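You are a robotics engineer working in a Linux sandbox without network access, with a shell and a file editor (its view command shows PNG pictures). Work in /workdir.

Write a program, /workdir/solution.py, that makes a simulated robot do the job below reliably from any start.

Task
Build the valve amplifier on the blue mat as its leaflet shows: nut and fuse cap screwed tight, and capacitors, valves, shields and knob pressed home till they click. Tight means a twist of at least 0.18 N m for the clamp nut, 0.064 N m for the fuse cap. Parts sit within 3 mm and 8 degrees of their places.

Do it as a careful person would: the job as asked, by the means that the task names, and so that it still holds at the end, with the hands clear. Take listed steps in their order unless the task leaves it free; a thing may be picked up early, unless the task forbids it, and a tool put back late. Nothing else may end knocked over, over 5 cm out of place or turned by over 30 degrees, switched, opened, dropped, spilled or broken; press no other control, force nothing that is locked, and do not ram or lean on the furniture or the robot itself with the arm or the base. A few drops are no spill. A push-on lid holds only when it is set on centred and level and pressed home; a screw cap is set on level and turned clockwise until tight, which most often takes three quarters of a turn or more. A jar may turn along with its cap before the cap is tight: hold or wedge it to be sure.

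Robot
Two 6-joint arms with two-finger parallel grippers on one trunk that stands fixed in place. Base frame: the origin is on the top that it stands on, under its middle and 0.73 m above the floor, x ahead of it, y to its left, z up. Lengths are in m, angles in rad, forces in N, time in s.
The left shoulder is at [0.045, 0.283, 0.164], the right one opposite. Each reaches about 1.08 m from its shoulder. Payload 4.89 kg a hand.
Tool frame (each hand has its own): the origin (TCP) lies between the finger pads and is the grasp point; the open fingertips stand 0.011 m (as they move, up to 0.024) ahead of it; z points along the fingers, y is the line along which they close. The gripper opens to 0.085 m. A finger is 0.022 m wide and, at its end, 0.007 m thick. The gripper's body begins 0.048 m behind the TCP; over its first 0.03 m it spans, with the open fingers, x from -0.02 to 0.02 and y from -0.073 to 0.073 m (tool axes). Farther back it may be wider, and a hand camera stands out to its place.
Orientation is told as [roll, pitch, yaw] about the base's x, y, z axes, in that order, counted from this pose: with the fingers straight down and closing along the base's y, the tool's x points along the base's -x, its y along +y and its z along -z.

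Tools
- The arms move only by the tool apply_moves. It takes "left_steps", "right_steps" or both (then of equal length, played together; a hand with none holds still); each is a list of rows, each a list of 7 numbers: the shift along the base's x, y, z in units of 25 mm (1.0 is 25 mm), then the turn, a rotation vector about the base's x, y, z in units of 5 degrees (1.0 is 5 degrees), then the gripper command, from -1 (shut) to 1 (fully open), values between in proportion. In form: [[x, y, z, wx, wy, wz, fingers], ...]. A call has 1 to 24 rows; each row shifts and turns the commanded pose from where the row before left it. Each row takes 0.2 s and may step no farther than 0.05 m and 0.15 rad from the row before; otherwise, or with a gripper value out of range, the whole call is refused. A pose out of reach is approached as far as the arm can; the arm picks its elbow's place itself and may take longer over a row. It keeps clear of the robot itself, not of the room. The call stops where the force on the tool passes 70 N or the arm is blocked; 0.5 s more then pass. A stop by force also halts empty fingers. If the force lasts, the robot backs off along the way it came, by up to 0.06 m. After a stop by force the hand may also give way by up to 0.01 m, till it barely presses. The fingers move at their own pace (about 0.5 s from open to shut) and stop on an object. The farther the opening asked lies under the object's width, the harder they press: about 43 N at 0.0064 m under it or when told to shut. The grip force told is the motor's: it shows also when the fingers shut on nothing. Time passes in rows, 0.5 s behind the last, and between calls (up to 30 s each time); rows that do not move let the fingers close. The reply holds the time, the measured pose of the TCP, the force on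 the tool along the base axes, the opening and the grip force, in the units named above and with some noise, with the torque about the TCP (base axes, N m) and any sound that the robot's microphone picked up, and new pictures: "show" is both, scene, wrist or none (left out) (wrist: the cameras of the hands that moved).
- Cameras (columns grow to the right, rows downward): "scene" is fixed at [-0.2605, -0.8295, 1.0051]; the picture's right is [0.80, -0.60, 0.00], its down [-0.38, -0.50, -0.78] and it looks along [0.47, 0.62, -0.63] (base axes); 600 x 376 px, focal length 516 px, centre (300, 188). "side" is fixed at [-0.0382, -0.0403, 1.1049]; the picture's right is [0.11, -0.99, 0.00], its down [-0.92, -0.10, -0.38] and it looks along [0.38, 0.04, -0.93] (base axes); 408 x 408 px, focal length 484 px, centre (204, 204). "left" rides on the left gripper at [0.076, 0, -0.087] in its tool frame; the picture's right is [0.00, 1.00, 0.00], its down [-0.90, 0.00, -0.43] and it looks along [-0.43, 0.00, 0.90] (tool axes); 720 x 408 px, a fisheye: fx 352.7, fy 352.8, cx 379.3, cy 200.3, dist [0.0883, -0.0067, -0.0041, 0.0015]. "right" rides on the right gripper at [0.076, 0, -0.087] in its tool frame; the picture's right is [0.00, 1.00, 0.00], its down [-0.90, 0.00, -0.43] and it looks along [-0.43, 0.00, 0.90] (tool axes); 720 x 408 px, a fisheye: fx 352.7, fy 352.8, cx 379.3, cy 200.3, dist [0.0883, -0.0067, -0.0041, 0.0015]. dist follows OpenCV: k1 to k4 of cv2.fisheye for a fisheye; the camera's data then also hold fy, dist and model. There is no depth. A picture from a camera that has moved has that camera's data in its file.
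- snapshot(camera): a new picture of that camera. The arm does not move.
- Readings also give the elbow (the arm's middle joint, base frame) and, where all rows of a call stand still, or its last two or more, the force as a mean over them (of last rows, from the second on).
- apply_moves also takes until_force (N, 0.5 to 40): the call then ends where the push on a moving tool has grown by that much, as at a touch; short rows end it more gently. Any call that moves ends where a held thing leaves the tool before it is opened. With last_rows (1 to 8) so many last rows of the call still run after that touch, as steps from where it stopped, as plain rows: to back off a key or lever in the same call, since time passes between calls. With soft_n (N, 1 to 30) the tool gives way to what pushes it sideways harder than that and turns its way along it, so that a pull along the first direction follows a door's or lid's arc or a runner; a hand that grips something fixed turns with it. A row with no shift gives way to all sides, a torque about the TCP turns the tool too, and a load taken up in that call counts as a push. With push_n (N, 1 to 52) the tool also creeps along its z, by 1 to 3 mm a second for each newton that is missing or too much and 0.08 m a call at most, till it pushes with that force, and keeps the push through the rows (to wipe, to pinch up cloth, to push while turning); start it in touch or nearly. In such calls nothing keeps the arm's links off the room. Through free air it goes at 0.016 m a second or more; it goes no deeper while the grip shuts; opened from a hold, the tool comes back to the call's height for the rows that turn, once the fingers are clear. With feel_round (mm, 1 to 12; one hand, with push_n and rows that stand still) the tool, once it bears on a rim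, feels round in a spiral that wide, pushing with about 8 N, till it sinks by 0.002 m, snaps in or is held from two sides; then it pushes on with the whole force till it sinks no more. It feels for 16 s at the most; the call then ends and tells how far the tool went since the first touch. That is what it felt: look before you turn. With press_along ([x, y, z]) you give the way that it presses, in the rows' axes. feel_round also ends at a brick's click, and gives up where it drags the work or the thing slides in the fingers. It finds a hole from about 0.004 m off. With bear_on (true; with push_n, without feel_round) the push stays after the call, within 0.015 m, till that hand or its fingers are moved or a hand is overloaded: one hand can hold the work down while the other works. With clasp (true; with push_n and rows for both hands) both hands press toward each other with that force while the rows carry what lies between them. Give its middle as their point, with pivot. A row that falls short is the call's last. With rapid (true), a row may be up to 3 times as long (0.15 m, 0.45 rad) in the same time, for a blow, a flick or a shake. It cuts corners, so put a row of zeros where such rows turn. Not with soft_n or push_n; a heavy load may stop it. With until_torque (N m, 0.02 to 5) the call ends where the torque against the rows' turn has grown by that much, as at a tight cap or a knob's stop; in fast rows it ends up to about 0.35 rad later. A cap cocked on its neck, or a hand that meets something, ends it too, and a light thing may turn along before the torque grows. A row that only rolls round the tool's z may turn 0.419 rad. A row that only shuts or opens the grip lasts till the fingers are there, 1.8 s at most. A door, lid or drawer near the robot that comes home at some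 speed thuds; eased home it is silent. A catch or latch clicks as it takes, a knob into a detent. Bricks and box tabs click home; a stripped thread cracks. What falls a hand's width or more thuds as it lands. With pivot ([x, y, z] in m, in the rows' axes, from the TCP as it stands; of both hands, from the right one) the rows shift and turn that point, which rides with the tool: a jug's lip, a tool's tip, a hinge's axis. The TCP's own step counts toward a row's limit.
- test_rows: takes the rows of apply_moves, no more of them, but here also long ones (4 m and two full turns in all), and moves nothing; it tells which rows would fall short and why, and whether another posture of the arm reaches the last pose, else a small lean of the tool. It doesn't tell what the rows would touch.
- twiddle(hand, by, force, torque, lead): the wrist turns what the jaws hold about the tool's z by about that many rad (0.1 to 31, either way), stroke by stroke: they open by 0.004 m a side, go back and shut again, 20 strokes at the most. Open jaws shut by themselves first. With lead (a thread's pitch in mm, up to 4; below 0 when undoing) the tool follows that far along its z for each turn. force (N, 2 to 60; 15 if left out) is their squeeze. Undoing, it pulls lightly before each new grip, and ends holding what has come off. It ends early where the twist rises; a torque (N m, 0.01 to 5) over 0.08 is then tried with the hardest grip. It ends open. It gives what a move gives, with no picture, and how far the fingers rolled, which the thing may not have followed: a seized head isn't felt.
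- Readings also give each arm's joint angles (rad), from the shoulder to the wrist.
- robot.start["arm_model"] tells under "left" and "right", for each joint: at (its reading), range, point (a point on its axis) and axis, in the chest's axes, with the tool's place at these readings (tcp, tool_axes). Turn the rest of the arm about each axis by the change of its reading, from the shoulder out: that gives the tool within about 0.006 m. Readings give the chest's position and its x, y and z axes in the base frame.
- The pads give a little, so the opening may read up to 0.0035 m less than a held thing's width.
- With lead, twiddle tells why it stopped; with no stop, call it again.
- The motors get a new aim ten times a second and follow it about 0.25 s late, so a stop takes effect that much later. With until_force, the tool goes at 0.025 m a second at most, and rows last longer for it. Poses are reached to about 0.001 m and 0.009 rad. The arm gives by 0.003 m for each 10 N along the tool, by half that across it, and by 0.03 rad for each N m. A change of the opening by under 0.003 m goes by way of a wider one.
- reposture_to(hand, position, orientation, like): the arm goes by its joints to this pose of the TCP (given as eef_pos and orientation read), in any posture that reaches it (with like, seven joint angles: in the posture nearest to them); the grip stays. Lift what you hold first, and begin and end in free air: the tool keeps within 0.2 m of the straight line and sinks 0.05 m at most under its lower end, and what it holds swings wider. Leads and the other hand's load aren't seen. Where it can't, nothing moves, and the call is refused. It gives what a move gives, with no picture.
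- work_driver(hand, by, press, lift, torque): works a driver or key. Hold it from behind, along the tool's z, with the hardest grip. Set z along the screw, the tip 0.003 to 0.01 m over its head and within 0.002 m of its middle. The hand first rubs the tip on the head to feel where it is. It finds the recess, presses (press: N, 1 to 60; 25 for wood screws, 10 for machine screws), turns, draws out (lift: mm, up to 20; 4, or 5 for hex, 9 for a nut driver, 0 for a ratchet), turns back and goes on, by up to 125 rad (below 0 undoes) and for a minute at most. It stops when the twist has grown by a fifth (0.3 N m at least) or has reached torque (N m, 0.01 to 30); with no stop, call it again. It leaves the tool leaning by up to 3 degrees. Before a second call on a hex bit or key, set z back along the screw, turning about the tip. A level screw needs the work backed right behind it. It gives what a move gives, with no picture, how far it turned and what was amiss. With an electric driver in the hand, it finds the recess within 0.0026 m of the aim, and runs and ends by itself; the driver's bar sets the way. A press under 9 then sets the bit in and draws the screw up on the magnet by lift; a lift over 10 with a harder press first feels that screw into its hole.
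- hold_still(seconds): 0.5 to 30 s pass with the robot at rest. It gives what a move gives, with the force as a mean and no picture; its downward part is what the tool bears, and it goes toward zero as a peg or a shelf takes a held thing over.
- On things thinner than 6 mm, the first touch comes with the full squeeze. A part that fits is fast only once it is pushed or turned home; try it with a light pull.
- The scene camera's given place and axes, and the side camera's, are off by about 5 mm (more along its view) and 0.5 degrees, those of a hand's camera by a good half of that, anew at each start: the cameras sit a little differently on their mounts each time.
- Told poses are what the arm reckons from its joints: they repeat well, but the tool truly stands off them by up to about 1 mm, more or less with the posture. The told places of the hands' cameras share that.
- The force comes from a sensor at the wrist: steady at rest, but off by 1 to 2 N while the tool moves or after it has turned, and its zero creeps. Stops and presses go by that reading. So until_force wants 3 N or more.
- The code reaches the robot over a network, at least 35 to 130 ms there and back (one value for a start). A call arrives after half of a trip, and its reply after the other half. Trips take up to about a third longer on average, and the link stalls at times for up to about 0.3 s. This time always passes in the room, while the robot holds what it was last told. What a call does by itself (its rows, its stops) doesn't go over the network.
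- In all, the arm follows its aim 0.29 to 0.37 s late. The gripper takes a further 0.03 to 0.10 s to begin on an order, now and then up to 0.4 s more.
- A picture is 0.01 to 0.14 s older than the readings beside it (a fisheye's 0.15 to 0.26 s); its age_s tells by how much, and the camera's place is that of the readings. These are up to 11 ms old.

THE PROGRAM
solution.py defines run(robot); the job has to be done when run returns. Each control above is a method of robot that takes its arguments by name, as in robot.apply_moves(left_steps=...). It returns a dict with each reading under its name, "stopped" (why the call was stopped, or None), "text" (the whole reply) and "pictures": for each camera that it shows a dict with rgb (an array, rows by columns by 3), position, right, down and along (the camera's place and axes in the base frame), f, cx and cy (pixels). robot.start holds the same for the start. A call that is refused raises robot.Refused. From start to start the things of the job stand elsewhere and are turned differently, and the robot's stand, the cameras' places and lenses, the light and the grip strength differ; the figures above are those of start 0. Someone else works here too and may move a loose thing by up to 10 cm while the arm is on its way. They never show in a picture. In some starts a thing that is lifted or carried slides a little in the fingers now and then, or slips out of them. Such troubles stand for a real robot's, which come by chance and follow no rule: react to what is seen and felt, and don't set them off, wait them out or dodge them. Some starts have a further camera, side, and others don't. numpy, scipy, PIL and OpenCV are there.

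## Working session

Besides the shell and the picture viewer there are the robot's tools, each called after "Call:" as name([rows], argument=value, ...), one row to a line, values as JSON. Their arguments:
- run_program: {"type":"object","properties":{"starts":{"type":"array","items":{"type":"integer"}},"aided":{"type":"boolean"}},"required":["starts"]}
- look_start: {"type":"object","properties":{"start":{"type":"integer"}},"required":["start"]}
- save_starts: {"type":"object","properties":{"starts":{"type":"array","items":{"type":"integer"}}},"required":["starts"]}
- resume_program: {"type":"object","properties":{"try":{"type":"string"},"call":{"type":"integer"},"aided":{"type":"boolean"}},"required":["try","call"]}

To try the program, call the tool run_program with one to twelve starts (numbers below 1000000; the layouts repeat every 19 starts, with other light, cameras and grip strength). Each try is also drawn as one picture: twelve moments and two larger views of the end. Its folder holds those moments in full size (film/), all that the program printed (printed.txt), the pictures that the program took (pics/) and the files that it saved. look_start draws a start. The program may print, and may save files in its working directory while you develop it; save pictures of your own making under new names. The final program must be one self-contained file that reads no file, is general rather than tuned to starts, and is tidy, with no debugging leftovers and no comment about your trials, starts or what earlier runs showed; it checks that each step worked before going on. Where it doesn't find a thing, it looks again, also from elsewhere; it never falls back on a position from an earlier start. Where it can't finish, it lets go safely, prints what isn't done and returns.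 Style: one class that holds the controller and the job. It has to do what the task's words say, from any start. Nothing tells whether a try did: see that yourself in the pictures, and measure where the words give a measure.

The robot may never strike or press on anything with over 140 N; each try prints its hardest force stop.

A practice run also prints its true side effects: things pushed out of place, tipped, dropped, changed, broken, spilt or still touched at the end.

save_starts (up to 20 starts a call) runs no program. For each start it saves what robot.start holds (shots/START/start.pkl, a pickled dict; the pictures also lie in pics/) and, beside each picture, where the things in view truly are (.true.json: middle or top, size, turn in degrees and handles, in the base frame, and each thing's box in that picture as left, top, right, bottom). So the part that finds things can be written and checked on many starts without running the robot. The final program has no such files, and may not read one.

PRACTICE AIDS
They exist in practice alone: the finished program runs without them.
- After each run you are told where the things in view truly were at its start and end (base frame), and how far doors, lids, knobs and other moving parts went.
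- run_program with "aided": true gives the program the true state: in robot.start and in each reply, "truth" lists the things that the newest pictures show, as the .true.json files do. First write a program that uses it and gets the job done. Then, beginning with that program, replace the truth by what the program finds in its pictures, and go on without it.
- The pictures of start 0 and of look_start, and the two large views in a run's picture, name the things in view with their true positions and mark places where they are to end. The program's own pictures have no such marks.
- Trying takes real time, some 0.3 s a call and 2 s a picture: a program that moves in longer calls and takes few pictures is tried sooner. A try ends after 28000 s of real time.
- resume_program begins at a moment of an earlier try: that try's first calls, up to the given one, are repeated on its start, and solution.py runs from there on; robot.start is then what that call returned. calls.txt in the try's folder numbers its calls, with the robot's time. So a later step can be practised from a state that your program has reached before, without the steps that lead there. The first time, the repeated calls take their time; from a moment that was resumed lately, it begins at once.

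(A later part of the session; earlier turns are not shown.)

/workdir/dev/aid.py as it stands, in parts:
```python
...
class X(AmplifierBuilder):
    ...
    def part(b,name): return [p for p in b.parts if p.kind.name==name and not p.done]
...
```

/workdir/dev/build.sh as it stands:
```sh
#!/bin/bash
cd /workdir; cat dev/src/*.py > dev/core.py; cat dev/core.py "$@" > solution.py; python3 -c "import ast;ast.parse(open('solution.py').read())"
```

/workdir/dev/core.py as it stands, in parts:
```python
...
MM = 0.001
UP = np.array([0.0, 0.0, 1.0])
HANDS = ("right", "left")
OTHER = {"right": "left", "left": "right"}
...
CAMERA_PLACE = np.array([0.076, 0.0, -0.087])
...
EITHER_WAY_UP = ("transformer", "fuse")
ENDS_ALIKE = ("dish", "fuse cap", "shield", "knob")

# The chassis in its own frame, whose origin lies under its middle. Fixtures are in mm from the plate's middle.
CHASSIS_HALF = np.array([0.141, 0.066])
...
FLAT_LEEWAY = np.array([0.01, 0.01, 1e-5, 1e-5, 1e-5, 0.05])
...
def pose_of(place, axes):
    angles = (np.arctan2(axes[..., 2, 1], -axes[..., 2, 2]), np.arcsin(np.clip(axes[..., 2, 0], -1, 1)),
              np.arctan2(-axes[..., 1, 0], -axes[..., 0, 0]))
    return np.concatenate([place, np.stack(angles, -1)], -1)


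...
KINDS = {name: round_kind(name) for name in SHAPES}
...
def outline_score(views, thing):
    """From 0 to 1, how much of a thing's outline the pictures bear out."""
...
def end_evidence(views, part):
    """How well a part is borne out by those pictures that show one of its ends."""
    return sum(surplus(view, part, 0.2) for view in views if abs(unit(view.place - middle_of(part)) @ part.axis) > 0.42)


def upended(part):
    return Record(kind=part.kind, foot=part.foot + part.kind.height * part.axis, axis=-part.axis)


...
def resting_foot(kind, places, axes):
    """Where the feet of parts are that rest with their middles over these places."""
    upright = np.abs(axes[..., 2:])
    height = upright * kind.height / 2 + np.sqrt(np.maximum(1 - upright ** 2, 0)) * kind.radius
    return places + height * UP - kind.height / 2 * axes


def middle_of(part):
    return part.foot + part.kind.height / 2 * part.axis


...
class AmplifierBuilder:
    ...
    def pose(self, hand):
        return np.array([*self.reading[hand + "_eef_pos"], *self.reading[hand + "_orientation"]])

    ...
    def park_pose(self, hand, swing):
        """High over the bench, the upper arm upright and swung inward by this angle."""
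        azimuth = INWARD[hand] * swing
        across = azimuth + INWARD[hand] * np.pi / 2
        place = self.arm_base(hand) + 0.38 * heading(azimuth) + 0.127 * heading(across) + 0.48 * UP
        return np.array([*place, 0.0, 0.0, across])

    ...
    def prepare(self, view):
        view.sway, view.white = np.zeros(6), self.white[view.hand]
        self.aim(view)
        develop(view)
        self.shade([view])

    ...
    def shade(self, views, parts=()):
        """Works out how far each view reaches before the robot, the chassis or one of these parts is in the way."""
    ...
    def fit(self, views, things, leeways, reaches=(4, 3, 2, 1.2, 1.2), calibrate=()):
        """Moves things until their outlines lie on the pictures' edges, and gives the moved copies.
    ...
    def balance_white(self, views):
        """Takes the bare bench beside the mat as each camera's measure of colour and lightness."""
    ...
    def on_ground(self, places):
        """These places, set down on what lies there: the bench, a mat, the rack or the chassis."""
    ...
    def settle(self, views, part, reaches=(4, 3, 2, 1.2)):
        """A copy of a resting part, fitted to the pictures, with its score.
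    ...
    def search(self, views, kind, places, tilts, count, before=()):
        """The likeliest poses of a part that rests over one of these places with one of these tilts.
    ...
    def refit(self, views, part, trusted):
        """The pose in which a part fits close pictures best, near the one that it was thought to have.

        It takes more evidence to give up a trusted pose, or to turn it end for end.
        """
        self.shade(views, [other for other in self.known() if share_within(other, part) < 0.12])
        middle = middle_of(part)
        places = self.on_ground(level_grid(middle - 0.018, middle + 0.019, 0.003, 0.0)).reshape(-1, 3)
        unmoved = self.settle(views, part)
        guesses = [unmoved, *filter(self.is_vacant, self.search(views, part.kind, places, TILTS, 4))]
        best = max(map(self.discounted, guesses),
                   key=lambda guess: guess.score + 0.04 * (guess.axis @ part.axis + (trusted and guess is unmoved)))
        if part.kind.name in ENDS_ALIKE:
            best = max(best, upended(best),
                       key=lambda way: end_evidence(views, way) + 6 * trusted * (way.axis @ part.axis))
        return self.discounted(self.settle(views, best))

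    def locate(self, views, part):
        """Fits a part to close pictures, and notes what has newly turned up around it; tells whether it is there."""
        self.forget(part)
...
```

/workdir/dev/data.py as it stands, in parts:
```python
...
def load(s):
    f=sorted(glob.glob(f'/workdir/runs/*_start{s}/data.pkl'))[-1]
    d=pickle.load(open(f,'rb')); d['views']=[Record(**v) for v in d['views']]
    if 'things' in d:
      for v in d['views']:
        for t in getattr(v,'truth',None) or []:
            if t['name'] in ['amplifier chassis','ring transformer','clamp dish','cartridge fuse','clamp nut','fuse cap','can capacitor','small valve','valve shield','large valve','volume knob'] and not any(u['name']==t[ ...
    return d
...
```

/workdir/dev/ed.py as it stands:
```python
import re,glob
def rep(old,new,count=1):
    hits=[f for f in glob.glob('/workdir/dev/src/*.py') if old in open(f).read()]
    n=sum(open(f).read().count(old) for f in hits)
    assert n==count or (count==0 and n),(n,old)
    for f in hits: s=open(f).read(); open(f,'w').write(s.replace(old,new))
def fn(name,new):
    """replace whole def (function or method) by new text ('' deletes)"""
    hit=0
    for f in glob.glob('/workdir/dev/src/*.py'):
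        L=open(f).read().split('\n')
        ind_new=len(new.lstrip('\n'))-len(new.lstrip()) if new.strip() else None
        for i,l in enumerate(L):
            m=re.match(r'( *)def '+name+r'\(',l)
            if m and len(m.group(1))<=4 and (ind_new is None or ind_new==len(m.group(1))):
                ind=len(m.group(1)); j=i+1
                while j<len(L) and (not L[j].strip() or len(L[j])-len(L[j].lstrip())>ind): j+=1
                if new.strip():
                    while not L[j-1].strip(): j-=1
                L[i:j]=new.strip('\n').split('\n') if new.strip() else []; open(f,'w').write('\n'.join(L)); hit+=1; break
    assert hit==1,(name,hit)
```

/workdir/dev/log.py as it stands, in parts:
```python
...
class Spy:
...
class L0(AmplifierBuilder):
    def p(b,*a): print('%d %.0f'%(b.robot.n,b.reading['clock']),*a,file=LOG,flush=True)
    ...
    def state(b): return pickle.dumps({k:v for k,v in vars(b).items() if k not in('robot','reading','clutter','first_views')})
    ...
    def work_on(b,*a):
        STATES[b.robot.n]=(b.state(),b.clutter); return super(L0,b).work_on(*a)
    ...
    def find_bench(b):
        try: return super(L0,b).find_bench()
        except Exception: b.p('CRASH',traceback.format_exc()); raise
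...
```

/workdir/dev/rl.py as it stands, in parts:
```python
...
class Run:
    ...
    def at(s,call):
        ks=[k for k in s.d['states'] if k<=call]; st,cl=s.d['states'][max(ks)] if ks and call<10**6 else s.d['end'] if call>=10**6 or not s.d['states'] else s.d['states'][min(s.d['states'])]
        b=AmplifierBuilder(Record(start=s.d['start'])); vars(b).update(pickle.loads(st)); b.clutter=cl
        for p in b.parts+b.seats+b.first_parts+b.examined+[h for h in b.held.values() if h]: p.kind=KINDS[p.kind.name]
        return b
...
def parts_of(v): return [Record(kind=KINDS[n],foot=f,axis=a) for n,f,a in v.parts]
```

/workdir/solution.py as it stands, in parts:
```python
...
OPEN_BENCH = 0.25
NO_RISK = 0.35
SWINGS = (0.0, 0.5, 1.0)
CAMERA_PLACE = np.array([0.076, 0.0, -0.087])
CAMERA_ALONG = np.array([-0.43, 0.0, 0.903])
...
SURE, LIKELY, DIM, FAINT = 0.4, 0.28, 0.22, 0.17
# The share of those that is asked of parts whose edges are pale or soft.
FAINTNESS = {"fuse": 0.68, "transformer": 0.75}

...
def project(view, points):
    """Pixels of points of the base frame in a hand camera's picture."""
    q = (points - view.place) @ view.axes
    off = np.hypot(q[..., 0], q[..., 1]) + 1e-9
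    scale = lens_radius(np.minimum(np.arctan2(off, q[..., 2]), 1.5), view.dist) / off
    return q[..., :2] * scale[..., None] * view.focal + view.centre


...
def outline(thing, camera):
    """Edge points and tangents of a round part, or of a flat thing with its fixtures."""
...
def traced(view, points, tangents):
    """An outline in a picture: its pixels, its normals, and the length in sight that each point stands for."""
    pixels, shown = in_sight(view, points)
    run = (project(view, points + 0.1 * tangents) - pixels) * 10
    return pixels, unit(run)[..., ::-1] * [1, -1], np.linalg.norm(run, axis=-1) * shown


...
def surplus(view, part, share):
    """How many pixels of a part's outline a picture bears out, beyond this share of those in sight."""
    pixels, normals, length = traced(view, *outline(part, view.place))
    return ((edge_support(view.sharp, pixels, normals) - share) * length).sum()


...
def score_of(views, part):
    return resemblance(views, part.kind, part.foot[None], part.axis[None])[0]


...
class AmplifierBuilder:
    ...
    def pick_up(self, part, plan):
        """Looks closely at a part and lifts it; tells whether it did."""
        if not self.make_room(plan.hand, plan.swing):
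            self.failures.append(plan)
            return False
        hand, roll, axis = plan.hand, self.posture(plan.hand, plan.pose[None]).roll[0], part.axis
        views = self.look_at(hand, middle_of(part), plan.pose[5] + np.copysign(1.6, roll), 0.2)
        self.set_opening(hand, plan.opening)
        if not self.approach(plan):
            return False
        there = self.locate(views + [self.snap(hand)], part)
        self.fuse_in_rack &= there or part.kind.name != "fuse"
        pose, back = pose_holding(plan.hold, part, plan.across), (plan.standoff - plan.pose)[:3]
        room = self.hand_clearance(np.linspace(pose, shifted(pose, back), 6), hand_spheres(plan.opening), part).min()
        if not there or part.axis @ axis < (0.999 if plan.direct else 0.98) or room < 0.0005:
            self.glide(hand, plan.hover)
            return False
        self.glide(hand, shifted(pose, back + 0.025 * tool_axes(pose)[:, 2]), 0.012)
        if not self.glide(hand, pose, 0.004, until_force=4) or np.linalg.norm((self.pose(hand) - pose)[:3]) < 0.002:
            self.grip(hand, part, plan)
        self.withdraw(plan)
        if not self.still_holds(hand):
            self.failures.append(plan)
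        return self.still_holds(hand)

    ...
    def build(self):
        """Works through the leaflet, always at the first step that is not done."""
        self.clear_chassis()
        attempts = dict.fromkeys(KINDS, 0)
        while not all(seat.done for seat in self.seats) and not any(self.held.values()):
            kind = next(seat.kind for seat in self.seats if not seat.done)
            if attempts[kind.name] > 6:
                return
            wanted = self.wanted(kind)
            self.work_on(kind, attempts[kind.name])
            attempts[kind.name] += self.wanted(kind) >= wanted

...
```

View /workdir/pics/a.png

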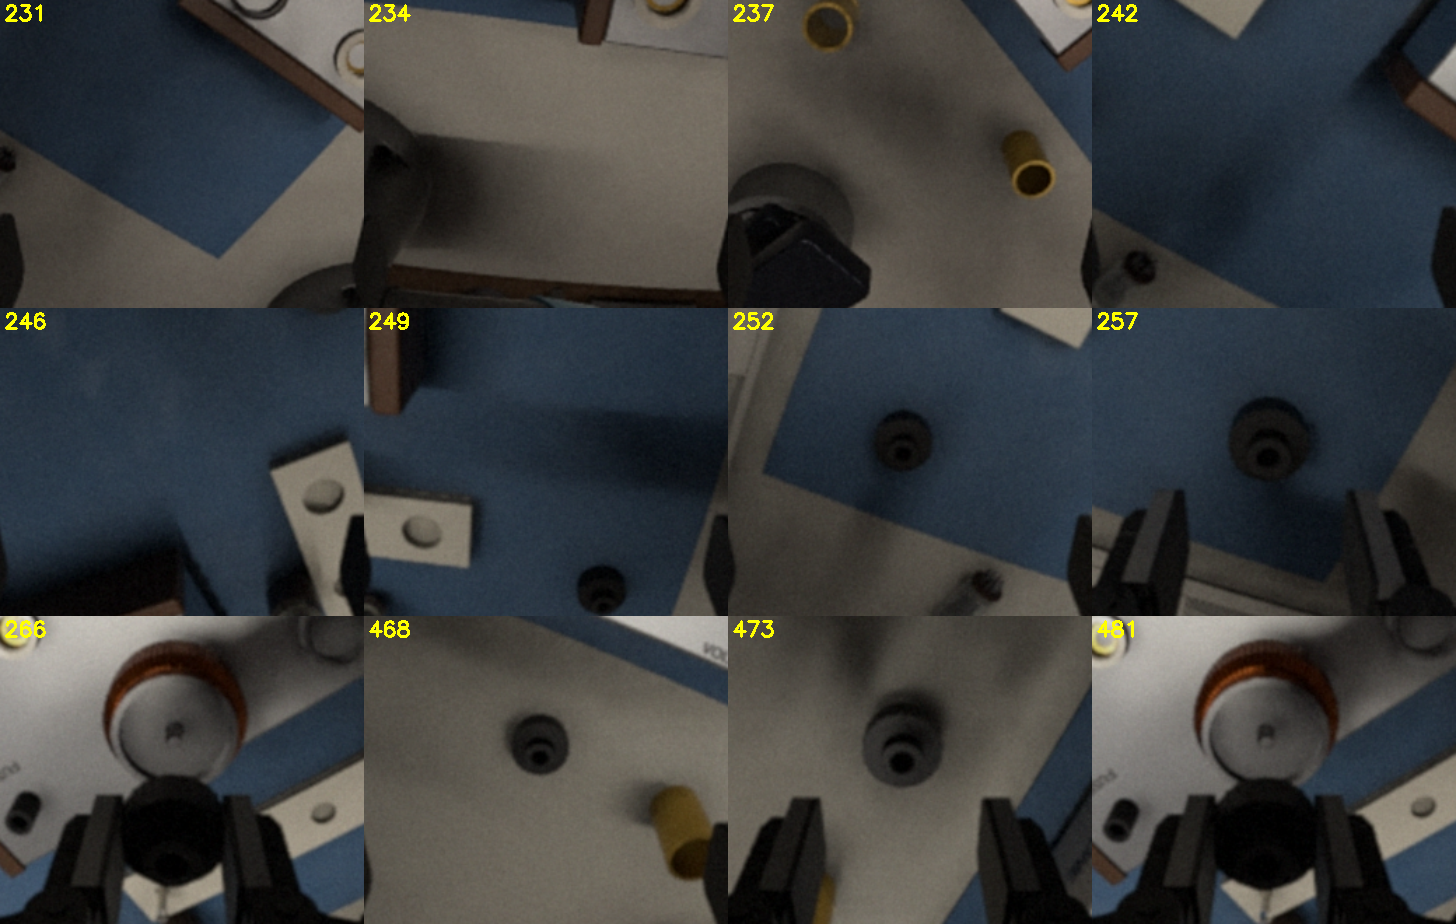

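```bash
cd /workdir; cat runs/041_start226/pics/295_left.json | tr -d ' \n' | cut -c1-600; echo; python3 - <<'E'
import glob,os,cv2,numpy as np
L=[l.split() for l in open('runs/041_start226/calls.txt') if l[0].isdigit()]
t0=0;out=[]
for l in L:
    n,t,name=int(l[0]),float(l[1]),l[3]; d=t-t0; t0=t
    if 170<n<204: out.append(f"{n}:{name[:2]}{d:.1f}")
print(' '.join(out))
S=[int(l[0]) for l in L if l[3]=='snapshot']
def files(d): return sorted((f for f in glob.glob(d+'/pics/*.png') if '/000_' not in f),key=lambda f:int(os.path.basename(f).split('_')[0]))
F=files('runs/041_start226')
P=[(s,f) for s,f in zip(S,F) if 185<s<204]
print([(s,os.path.basename(f)) for s,f in P])
T=[]
for s,f in [(S[2],F[2])]+P[-2:]+[(206,F[S.index(206)])]:
    im=cv2.imread(f); cv2.putText(im,str(s),(4,20),0,.7,(0,255,255),2); T.append(im)
N=[]
for d,k in (('038_start206',27),('038_start206',28),('040_start180',58),('040_start180',59)):
    N.append(cv2.resize(cv2.imread(files('runs/'+d)[k])[140:280,290:470],(360,280)))
os.remove('pics/a.png')
cv2.imwrite('pics/a.png',np.vstack([np.hstack(T[:2]),np.hstack(T[2:]),np.hstack(N)]))
E
```

```text
{"position":[0.3918,0.3396,0.1626],"right":[-0.3816,0.9243,-0.0008],"down":[0.8308,0.3435,0.4379],"along":[0.4051,0.1664,-0.899],"f":352.7,"cx":379.3,"cy":200.3,"fy":352.8,"dist":[0.0883,-0.0067,-0.0041,0.0015],"model":"fisheye","age_s":0.16}

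171:sn0.1 172:ap1.3 173:ap2.9 174:ap3.2 175:ho1.3 176:sn0.1 177:ap2.7 178:ap1.7 179:ap1.7 180:ap1.5 181:ap1.1 182:ap3.6 183:ap2.7 184:ap2.1 185:ho1.3 186:sn0.1 187:ap1.2 188:ap2.7 189:ap3.8 190:ap1.1 191:ap1.5 192:ho1.3 193:sn0.1 194:ap3.7 195:ho1.3 196:sn0.1 197:ap1.6 198:ap3.2 199:ap2.7 200:ho1.2 201:sn0.1 202:ap1.8 203:ap5.1
[(186, '218_right.png'), (193, '226_right.png'), (196, '229_right.png'), (201, '234_right.png')]
```

View /workdir/pics/a.png

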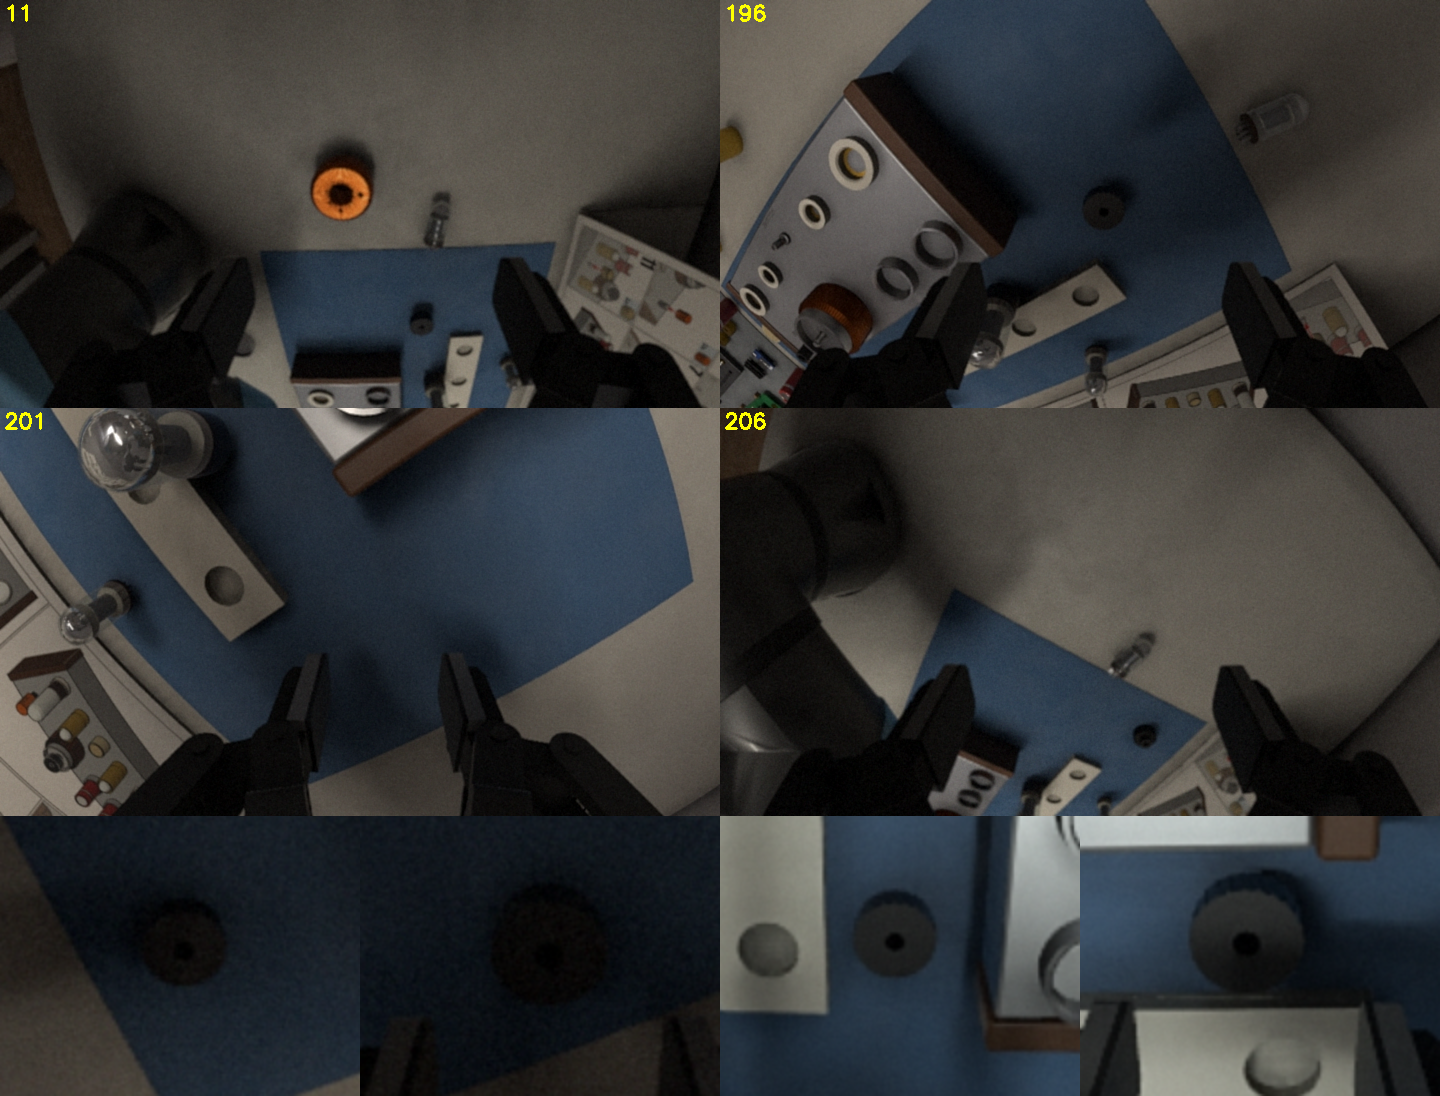

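```bash
cd /workdir; cd dev; cat > j226.py <<'E'
from rl import *
import json
D='/workdir/runs/041_start226'
S=[int(l.split()[0]) for l in open(D+'/calls.txt') if l[0].isdigit() and 'snapshot' in l]
F=sorted((f for f in glob.glob(D+'/pics/*.png') if '/000_' not in f),key=lambda f:int(os.path.basename(f).split('_')[0]))
R=Run('034_start150'); b=R.at(0); b.first_views=[]; b.first_parts=[]
def view(call,opening=0.085):
    f=F[S.index(call)]; j=json.load(open(f[:-3]+'json')); hand='left' if 'left' in f else 'right'
    A=np.column_stack([j['right'],j['down'],j['along']]); C=np.column_stack([[0,1,0],[-.903,0,-.43],[-.43,0,.903]]); T=A@C.T
    v=Record(hand=hand,pose=pose_of(np.array(j['position'])-T@CAMERA_PLACE,T),opening=opening,rgb=cv2.imread(f)[...,::-1].copy(),idle_pose=b.park_pose(OTHER[hand],0),load=[],
      told_place=np.array(j['position']),told_axes=A,told_focal=np.array([j['f'],j['fy']]),told_dist=np.array(j['dist']),told_centre=np.array([j['cx'],j['cy']]))
    b.prepare(v); return v
if os.path.exists('j226.pkl'): b.mount,b.white,b.chassis,b.mat,b.rack=pickle.load(open('j226.pkl','rb'))
else:
    for h in HANDS: b.mount[h]=b.mount[h]*0
    V=[view(c) for c in S[2:19]]; b.balance_white(V)
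    b.chassis,b.mat,b.rack=b.fit(V,[b.chassis,b.mat,b.rack],[FLAT_LEEWAY]*3,(7,5,4,3,2,1.5,1.2),HANDS); print('chassis',outline_score(V,b.chassis))
    pickle.dump((b.mount,b.white,b.chassis,b.mat,b.rack),open('j226.pkl','wb'))
E
cat > ud.py <<'E'
from j226 import *
import re
def both(b,vs,p):
    b.shade(vs,[]); o=[]
    for ax in (UP,-UP):
        q=b.settle(vs,Record(kind=p.kind,foot=resting_foot(p.kind,b.on_ground(middle_of(p)),ax),axis=ax)); o+= [q.score,end_evidence(vs,q)]
    return o
k=KINDS['nut']
pairs=[(252,257),(468,473)]+[(S[i],S[i+1]) for i in range(len(S)-1) if S[i]>480 and S[i+1]-S[i]==5 and 'left' in F[i]]
for a,c in pairs:
    vs=[view(a),view(c,0.041)]; P=vs[1].pose[:3]
    if P[2]>0.12: continue
    print('inverted',a,np.round(both(b,vs,Record(kind=k,foot=P*[1,1,0],axis=UP)),2).tolist())
def one(run):
    R=Run(run); out=[]
    for l in open(R.dir+'/log.txt'):
        m=re.search(r'PICK ([a-z ]+) \[(.*?)\] \w+ (\w+)',l)
        if m: name,foot,how=m.group(1),np.array(m.group(2).split(),float)*MM,m.group(3)
        m=re.match(r'(\d+) \d+ +locate v \[(.*?)\] moved',l)
        if m and how=='direct' and name in('nut','capacitor','dish','knob','fuse cap'):
            bb=R.at(int(m.group(1))); vs=[R.view(int(n),bb) for n in m.group(2).split(',')]
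            out.append((name,both(bb,vs,Record(kind=KINDS[name],foot=foot,axis=UP))))
    return out
from multiprocessing import Pool
A=sum(Pool(2).map(one,[os.path.basename(d) for d in sorted(glob.glob('/workdir/runs/03[348]*'))],1),[])
print('nut',' '.join('%.2f/%.2f(%.0f)'%(a[0],a[2],a[1]-a[3]) for n,a in A if n=='nut'))
for name in('capacitor','dish','knob','fuse cap'):
    X=np.array([a for n,a in A if n==name]); print(name,'score diff',np.percentile(X[:,0]-X[:,2],[0,10,50]).round(2),'evid diff',np.percentile(X[:,1]-X[:,3],[0,10,50]).round())
E
OMP_NUM_THREADS=1 timeout 500 python3 ud.py
```

```text
chassis 0.7262380073301541
inverted 252 [0.49, 176.93, 0.5, 263.01]
inverted 468 [0.31, 76.13, 0.57, 325.88]
inverted 645 [0.61, 241.96, 0.57, 315.97]
inverted 822 [0.62, 246.52, 0.56, 309.78]
inverted 1034 [0.6, 258.15, 0.58, 360.53]
inverted 1215 [0.61, 242.56, 0.57, 314.28]
nut 0.55/0.19(228) 0.66/0.26(220) 0.69/0.27(225) 0.65/0.22(240) 0.63/0.21(244) 0.64/0.22(242) 0.53/0.17(255) 0.45/0.11(218) 0.57/0.23(191) 0.62/0.22(237) 0.38/0.15(152) 0.62/0.25(214) 0.52/0.16(218) 0.51/0.21(170) 0.67/0.25(240) 0.63/0.22(234) 0.60/0.21(222) 0.59/0.26(178) 0.63/0.22(237) 0.39/0.14(166) 0.51/0.16(227) 0.68/0.26(232) 0.36/0.11(175) 0.69/0.27(228)
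capacitor score diff [0.12 0.16 0.2 ] evid diff [217. 270. 309.]
dish score diff [-0.01 -0.    0.02] evid diff [196. 248. 309.]
knob score diff [0.08 0.09 0.1 ] evid diff [ 9. 11. 16.]
fuse cap score diff [0.18 0.2  0.24] evid diff [28. 38. 41.]
```

```bash
cd /workdir/dev; python3 - <<'E'
from ed import *
rep('''                       key=lambda way: end_evidence(views, way) + 6 * trusted * (way.axis @ part.axis))
''','''                       key=lambda way: end_evidence(views, way) + 6 * trusted * (way.axis @ part.axis))
        elif part.kind.name in STAND_ON_HEAD and best.axis[2] > 0.9:
            inverted = upended(Record(kind=part.kind, foot=self.on_ground(middle_of(best)), axis=UP))
            best = max(best, self.settle(views, inverted), key=lambda way: end_evidence(views, way))
''')
rep('''ENDS_ALIKE = ("dish", "fuse cap", "shield", "knob")
''','''ENDS_ALIKE = ("dish", "fuse cap", "shield", "knob")
STAND_ON_HEAD = ("nut", "capacitor")
''')
E
cd /workdir; cat > dev/t226.py <<'E'
class T(L0):
    def hunt(b,views,kind):
        if kind.name=='nut': super().hunt(views,kind)
def run(robot):
    d=pickle.load(open('/workdir/runs/034_start150/log.pkl','rb')); robot.start.setdefault('arm_model',d['start']['arm_model'])
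    b=T(Spy(robot)); b.seats[0].done=b.seats[1].done=True
    try:
        b.find_bench()
        for a in range(2):
            if not b.seats[2].done and b.reading['clock']<1100: b.work_on(KINDS['nut'],a)
    except Exception: b.p('CRASH',traceback.format_exc())
    print('nut done',b.seats[2].done)
    pickle.dump(dict(trace=TRACE,views=VIEWS,states=STATES,end=(b.state(),b.clutter),start={k:v for k,v in robot.start.items() if k!='pictures'}),open('log.pkl','wb'))
T.run_down=lambda b,*a: True
E
dev/build.sh dev/log.py dev/t226.py; cd dev; cat > ud2.py <<'E'
from j226 import *
k=KINDS['nut']; b.parts=[]
for a,c in [(252,257),(468,473),(645,650),(822,827),(1034,1039),(1215,1220)]:
    vs=[view(a),view(c,0.041)]; P=b.on_ground(vs[1].pose[:3])
    r=b.refit(vs,Record(kind=k,foot=P,axis=UP),True); print(a,r.axis.round(2),(middle_of(r)*1e3).round(1),round(r.score,2))
E
OMP_NUM_THREADS=1 python3 ud2.py
```

```text
252 [ 0. -0. -1.] [463.2 370.1  12.3] 0.5
468 [ 0. -0. -1.] [149.6 169.3  10.3] 0.58
645 [ 0. -0. -1.] [149.8 170.4  10.3] 0.57
822 [ 0. -0. -1.] [150.1 169.6  10.2] 0.56
1034 [ 0. -0. -1.] [150.8 170.   10.6] 0.59
1215 [ 0. -0. -1.] [150.4 170.   10.2] 0.57
```

Call:
resume_program(try="041_start226", call=203, aided=true)

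```text
start 226: the program ran to its end; ended at 835 s after 202 calls; force stops 0; side effects: none; picture: runs/042_start226/film.png
truly, at the start (base frame, m): amplifier chassis middle [0.287, 0.126, 0.046], turned -89.0 degrees; ring transformer middle [0.297, 0.495, 0.014], turned -76.0 degrees; clamp dish middle [0.141, 0.276, 0.005], turned -62.0 degrees; cartridge fuse middle [0.431, 0.035, 0.022], turned -90.0 degrees; clamp nut middle [0.374, 0.326, 0.012], turned -169.0 degrees; fuse cap middle [0.474, -0.024, 0.015], turned -101.0 degrees; can capacitor middle [0.226, -0.145, 0.023], turned 36.0 degrees; can capacitor middle [0.357, -0.149, 0.023], turned 130.0 degrees; small valve middle [0.385, 0.451, 0.01], turned 174.0 degrees; small valve middle [0.493, 0.236, 0.028], turned 143.0 degrees; valve shield middle [0.168, -0.064, 0.022], turned 53.0 degrees; valve shield middle [0.139, 0.089, 0.022], turned -64.0 degrees; large valve middle [0.468, 0.027, 0.039], turned 28.0 degrees; large valve middle [0.396, 0.211, 0.039], turned 149.0 degrees; volume knob middle [0.289, -0.082, 0.011], turned -173.0 degrees; amplifier leaflet middle [0.636, 0.247, 0.133], turned -89.0 degrees
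truly, at the end (base frame, m): amplifier chassis middle [0.287, 0.126, 0.046], turned -88.0 degrees; ring transformer middle [0.318, 0.115, 0.061], turned -158.0 degrees; clamp dish middle [0.317, 0.115, 0.08], turned -111.0 degrees; cartridge fuse middle [0.431, 0.035, 0.022], turned -90.0 degrees; clamp nut middle [0.317, 0.115, 0.094], turned 100.0 degrees; fuse cap middle [0.474, -0.024, 0.015], turned -101.0 degrees; can capacitor middle [0.226, -0.145, 0.023], turned 36.0 degrees; can capacitor middle [0.357, -0.149, 0.023], turned 130.0 degrees; small valve middle [0.385, 0.451, 0.01], turned 174.0 degrees; small valve middle [0.493, 0.236, 0.028], turned 143.0 degrees; valve shield middle [0.168, -0.064, 0.022], turned 53.0 degrees; valve shield middle [0.139, 0.089, 0.022], turned -64.0 degrees; large valve middle [0.468, 0.027, 0.039], turned 28.0 degrees; large valve middle [0.396, 0.211, 0.039], turned 149.0 degrees; volume knob middle [0.289, -0.082, 0.011], turned -173.0 degrees; radio module middle [0.306, -0.19, 0.009], turned -90.0 degrees
nut done True
```

```bash
cd /workdir; cut -c1-200 runs/042_start226/log.txt
```

```text
1 418      -> row 3 (row 3: joint 3 at its end (1 is at the shoulder); short by 0.029 m and 0.0 rad)  at [ 425.8 -294.1  695.3] F [-0.4 -0.3 -1.4] w84.7 
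2 420      -> row 3 (row 3: joint 3 at its end (1 is at the shoulder); short by 0.029 m and 0.0 rad)  at [426.8 292.8 695.4] F [ 3.1 -2.6  2.2] w85.1 
61 512 SURVEY True cpu 31 fuse [431  34] 0 s0.40; shield [139  89] 0 s0.81; knob [289 -83] 0 s0.80; shield [168 -65] 0 s0.80; capacitor [ 226 -146] 0 s0.72; fuse cap [474 -24] 0 s0.69; capacitor [ 357
61 512 PICK nut [463.1 369.9  -4. ] left direct (x0.0 z33.1 a0.0) risk 0.4
70 553   locate v [19, 20] moved [ 0.3  0.1 26.3] 178deg s0.52 err [0.4 0.1 0.3] tilt 180/180 
71 556   PICKFAIL w41.1 g0
71 556 PICK nut [463.4 370.1  22.3] left DETOUR (x4.5 z13.9 a-130.0) risk 0.5
79 572   locate v [21, 22] moved [-0.5  0.9 -0.1] 0deg s0.42 err [-0.1  1.   0.2] tilt 180/180 
84 582   picked w26.3 g45
89 600     until_force=3 -> FORCE  at [410.  385.5  30.4] F [-0.5  0.   1.1] w26.3 
92 604   setdown [410.  380.   15.5] [-0. -1.  0.]
92 604 PICK nut [410.  380.   15.5] left DETOUR (x13.1 z28.7 a-50.0) risk 0.8
102 629   locate v [23, 24] GONE 
103 631   PICKFAIL w40.7 g0
158 752   examine v 39 3 nut [411.6 379.8  15.5] 90 s0.44 -> [411.7 380.   15.4] s0.42 err [ 0.7 -0.  -0.6] tilt 90/90
158 752 SURVEY True cpu 98 fuse [431  34] 0 s0.40; shield [168 -65] 0 s0.92; knob [289 -83] 0 s0.92; shield [139  89] 0 s0.89; fuse cap [474 -24] 0 s0.85; capacitor [ 226 -146] 0 s0.83; capacitor [ 35
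158 752 PICK nut [411.7 380.   15.4] left DETOUR (x13.1 z28.7 a-50.0) risk 0.8
167 770   locate v [42, 43] moved [-0.3 -1.3 -0. ] 0deg s0.08 err [ 0.5 -1.3 -0.6] tilt 90/90 
172 780   picked w26.3 g45
176 794     until_force=3 -> FORCE  at [348.6 362.4  32.4] F [ 0.3 -0.4  0.6] w26.3 
179 798   setdown [350. 350.   2.] [0. 0. 1.]
179 798 PICK nut [350. 350.   2.] left direct (x0.0 z33.1 a0.0) risk 0.4
187 810   locate v [44, 45] moved [ 1.2 -0.8  0.2] 0deg s0.57 err [0.2 0.2 0.2] tilt 0/0 
192 818   picked w25.9 g44
196 823   chassis v 46 True moved [0.2 0.2] s0.57 err [ 0.3 -0.1] hold err [ 0.3  0.  -0. ] tilt 0/0
199 832     push_n=6 feel_round=3 -> SANK  togo 5.5 off [0.4 0.2] F [-0.1 -0.5  0.3] w25.9 
202 835   INSTALLED ('nut', 12, 30, 31)
```

```bash
cd /workdir; cd dev; cat > g.py <<'E'
from rl import *
R=Run('042_start226'); b=R.at(100); k=KINDS['nut']; b.first_views=[]; T=[]
for pair in((23,24),(42,43)):
    vs=[R.view(n,b) for n in pair]; b.parts=[p for p in parts_of(vs[-1]) if p.kind is not k]
    p=Record(kind=k,foot=np.array([.41,.38,.0155]),axis=np.array([0,-1.,0])); r=b.refit(vs,p,True)
    print(r.foot*1e3,r.axis.round(2),'score %.2f'%r.score,[round(score_of([v],r),2) for v in vs],[round(surplus(v,r,0.07)) for v in vs])
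    for v in vs:
        c=project(v,middle_of(r)).astype(int); im=v.rgb[...,::-1][max(c[1]-60,0):,max(c[0]-60,0):][:120,:120]; im=cv2.resize(np.clip(im*2.5,0,255).astype(np.uint8),(360,360))
        px,nn,L=traced(v,*outline(r,v.place))
        for q in px[L>0]: cv2.circle(im,tuple(((q-c+60.5)*3).astype(int)),1,(0,255,0),-1)
        T.append(im)
os.remove('/workdir/pics/a.png'); cv2.imwrite('/workdir/pics/a.png',np.hstack(T))
E
OMP_NUM_THREADS=1 python3 g.py
```

```text
[411.33 379.36  15.49] [ 0.02 -1.    0.  ] score 0.21 [np.float64(0.4), np.float64(0.06)] [86, 4]
[411.37 379.26  15.49] [ 0.01 -1.    0.  ] score 0.23 [np.float64(0.44), np.float64(0.06)] [113, 5]
```

View /workdir/pics/a.png

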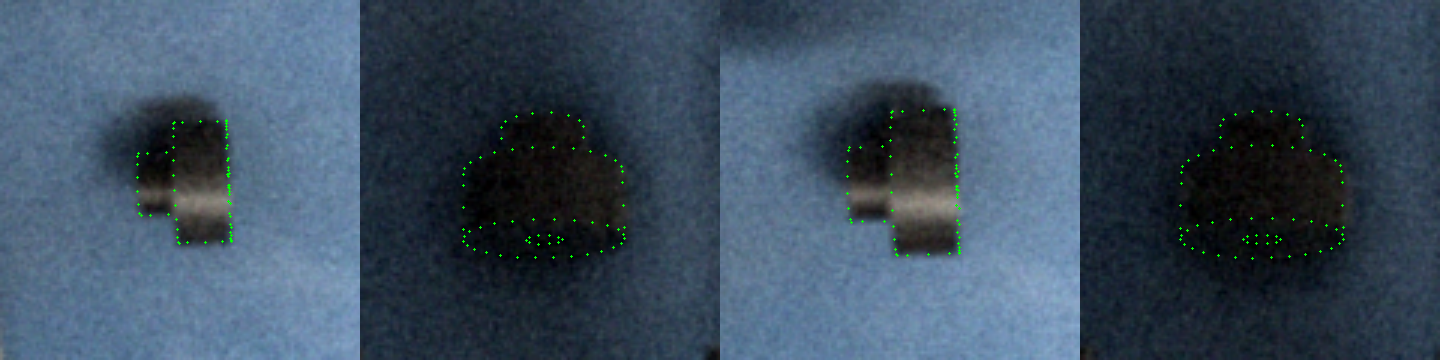

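```bash
cd /workdir; grep -A2 "PICK nut.*DETOUR" runs/0[23]*/log.txt | grep -E "tilt [1-9][0-9]+/|picked|FAIL" | cut -c6-140 | head -14; cd dev; python3 - <<'E'
from ed import *
rep('''# The share of those that is asked of parts whose edges are pale or soft.
FAINTNESS = {"fuse": 0.68, "transformer": 0.75}''','''# The share of those that is asked of parts whose edges are pale, soft or dark.
FAINTNESS = {"fuse": 0.68, "transformer": 0.75, "nut": 0.75}''')
rep('''        self.fuse_in_rack &= there or part.kind.name != "fuse"
''','''        if not there:
            self.fuse_in_rack &= part.kind.name != "fuse"
            self.failures.append(plan)
''')
rep('''            if attempts[kind.name] > 6:
''','''            if attempts[kind.name] >= MOST_ATTEMPTS or self.reading["clock"] > MOST_SECONDS:
''')
rep('''NO_RISK = 0.35
''','''NO_RISK = 0.35
MOST_ATTEMPTS, MOST_SECONDS = 7, 4500
''')
E
cd /workdir; dev/build.sh; awk 'length>120' solution.py | wc -l; cd dev; OMP_NUM_THREADS=1 timeout 280 python3 w3.py '03[48]*' | cut -c1-400
```

```text
022_start66/log.txt-279 568   locate v [69, 70] moved [ 0.5 -0.6 -0.4] s0.62 err [ 0.8 -1.4  0.1] tilt 51/51 cpu 1 
022_start66/log.txt-284 576   picked w26.7 g44
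023_start80/log.txt-292 694   locate v [71, 72] moved [-0.3 -0.2 -0. ] 0deg s0.61 err [ 0.1  0.3 -0.5] tilt 90/90 
023_start80/log.txt-297 703   picked w26.5 g25
023_start87/log.txt-426 922   locate v [102, 103] moved [ 0.9 -0.2 -1.7] 3deg s0.71 err [ 1.3  1.3 -0.7] tilt 177/180 
023_start87/log.txt-431 931   picked w27.0 g40
023_start87/log.txt-449 980   locate v [104, 105] moved [-1.5 -2.   0.8] 2deg s0.67 err [-0.3  0.2  0.4] tilt 90/90 
023_start87/log.txt-454 989   picked w26.2 g40
023_start87/log.txt-471 1037   locate v [106, 107] moved [ 2.9 -0.3  0. ] 0deg s0.60 err [-0.1 -0.2  0.5] tilt 90/90 
023_start87/log.txt-476 1046   picked w25.8 g40
023_start87/log.txt-547 1212   locate v [125, 126] moved [ 1.3 -0.3 -0.2] 0deg s0.59 err [1.4 0.  0.4] tilt 90/90 
023_start87/log.txt-552 1221   picked w25.8 g39
033_start119/log.txt-116 234   picked w26.2 g35
035_start171/log.txt-496 1084   locate v [111, 112] moved [ 1.2 -0.9  1.8] 2deg s0.47 err [ 1.  -1.3  2.3] tilt 51/51 
0
large valve 37 median 0.62 lowest 0.42(140) 0.47(148) 0.48(137) 0.49(137) max shift 2.6
transformer 21 median 0.48 lowest 0.31(202) 0.32(206) 0.33(199) 0.36(142) max shift 0.7
dish 19 median 0.63 lowest 0.40(148) 0.54(146) 0.54(137) 0.55(202) max shift 0.3
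nut 17 median 0.60 lowest 0.36(206) 0.39(142) 0.39(199) 0.51(202) max shift 0.3
fuse 18 median 0.37 lowest 0.26(199) 0.27(206) 0.31(140) 0.33(148) max shift 0.4
fuse cap 23 median 0.73 lowest 0.57(146) 0.65(165) 0.67(199) 0.67(140) max shift 0.3
capacitor 39 median 0.70 lowest 0.31(208) 0.46(208) 0.56(199) 0.57(146) max shift 0.7
small valve 45 median 0.54 lowest 0.31(140) 0.32(142) 0.33(206) 0.37(143) max shift 0.8
shield 42 median 0.73 lowest 0.44(206) 0.57(208) 0.63(190) 0.63(199) max shift 0.5
knob 17 median 0.78 lowest 0.69(204) 0.72(206) 0.72(204) 0.74(140) max shift 0.2
[('large valve', 0.49, 0.5, 2, '137'), ('fuse', 0.31, 0.32, 0, '140'), ('small valve', 0.31, 0.29, 1, '140'), ('small valve', 0.32, 0.24, 0, '142'), ('large valve', 0.7, 0.73, 3, '143'), ('fuse', 0.33, 0.29, 0, '148'), ('large valve', 0.6, 0.63, 2, '148'), ('fuse', 0.26, 0.21, 0, '199'), ('transformer', 0.31, 0.29, 0, '202'), ('transformer', 0.32, 0.34, 0, '206'), ('fuse', 0.27, 0.26, 0, '206'), (
```

```bash
cd /workdir; cmp solution.py dev/core.py && cp solution.py dev/final_043.py && cp -r dev/src dev/src.043 && md5sum solution.py
```

```text
50c6410b7615c3716c884cdb33befa74  solution.py
```

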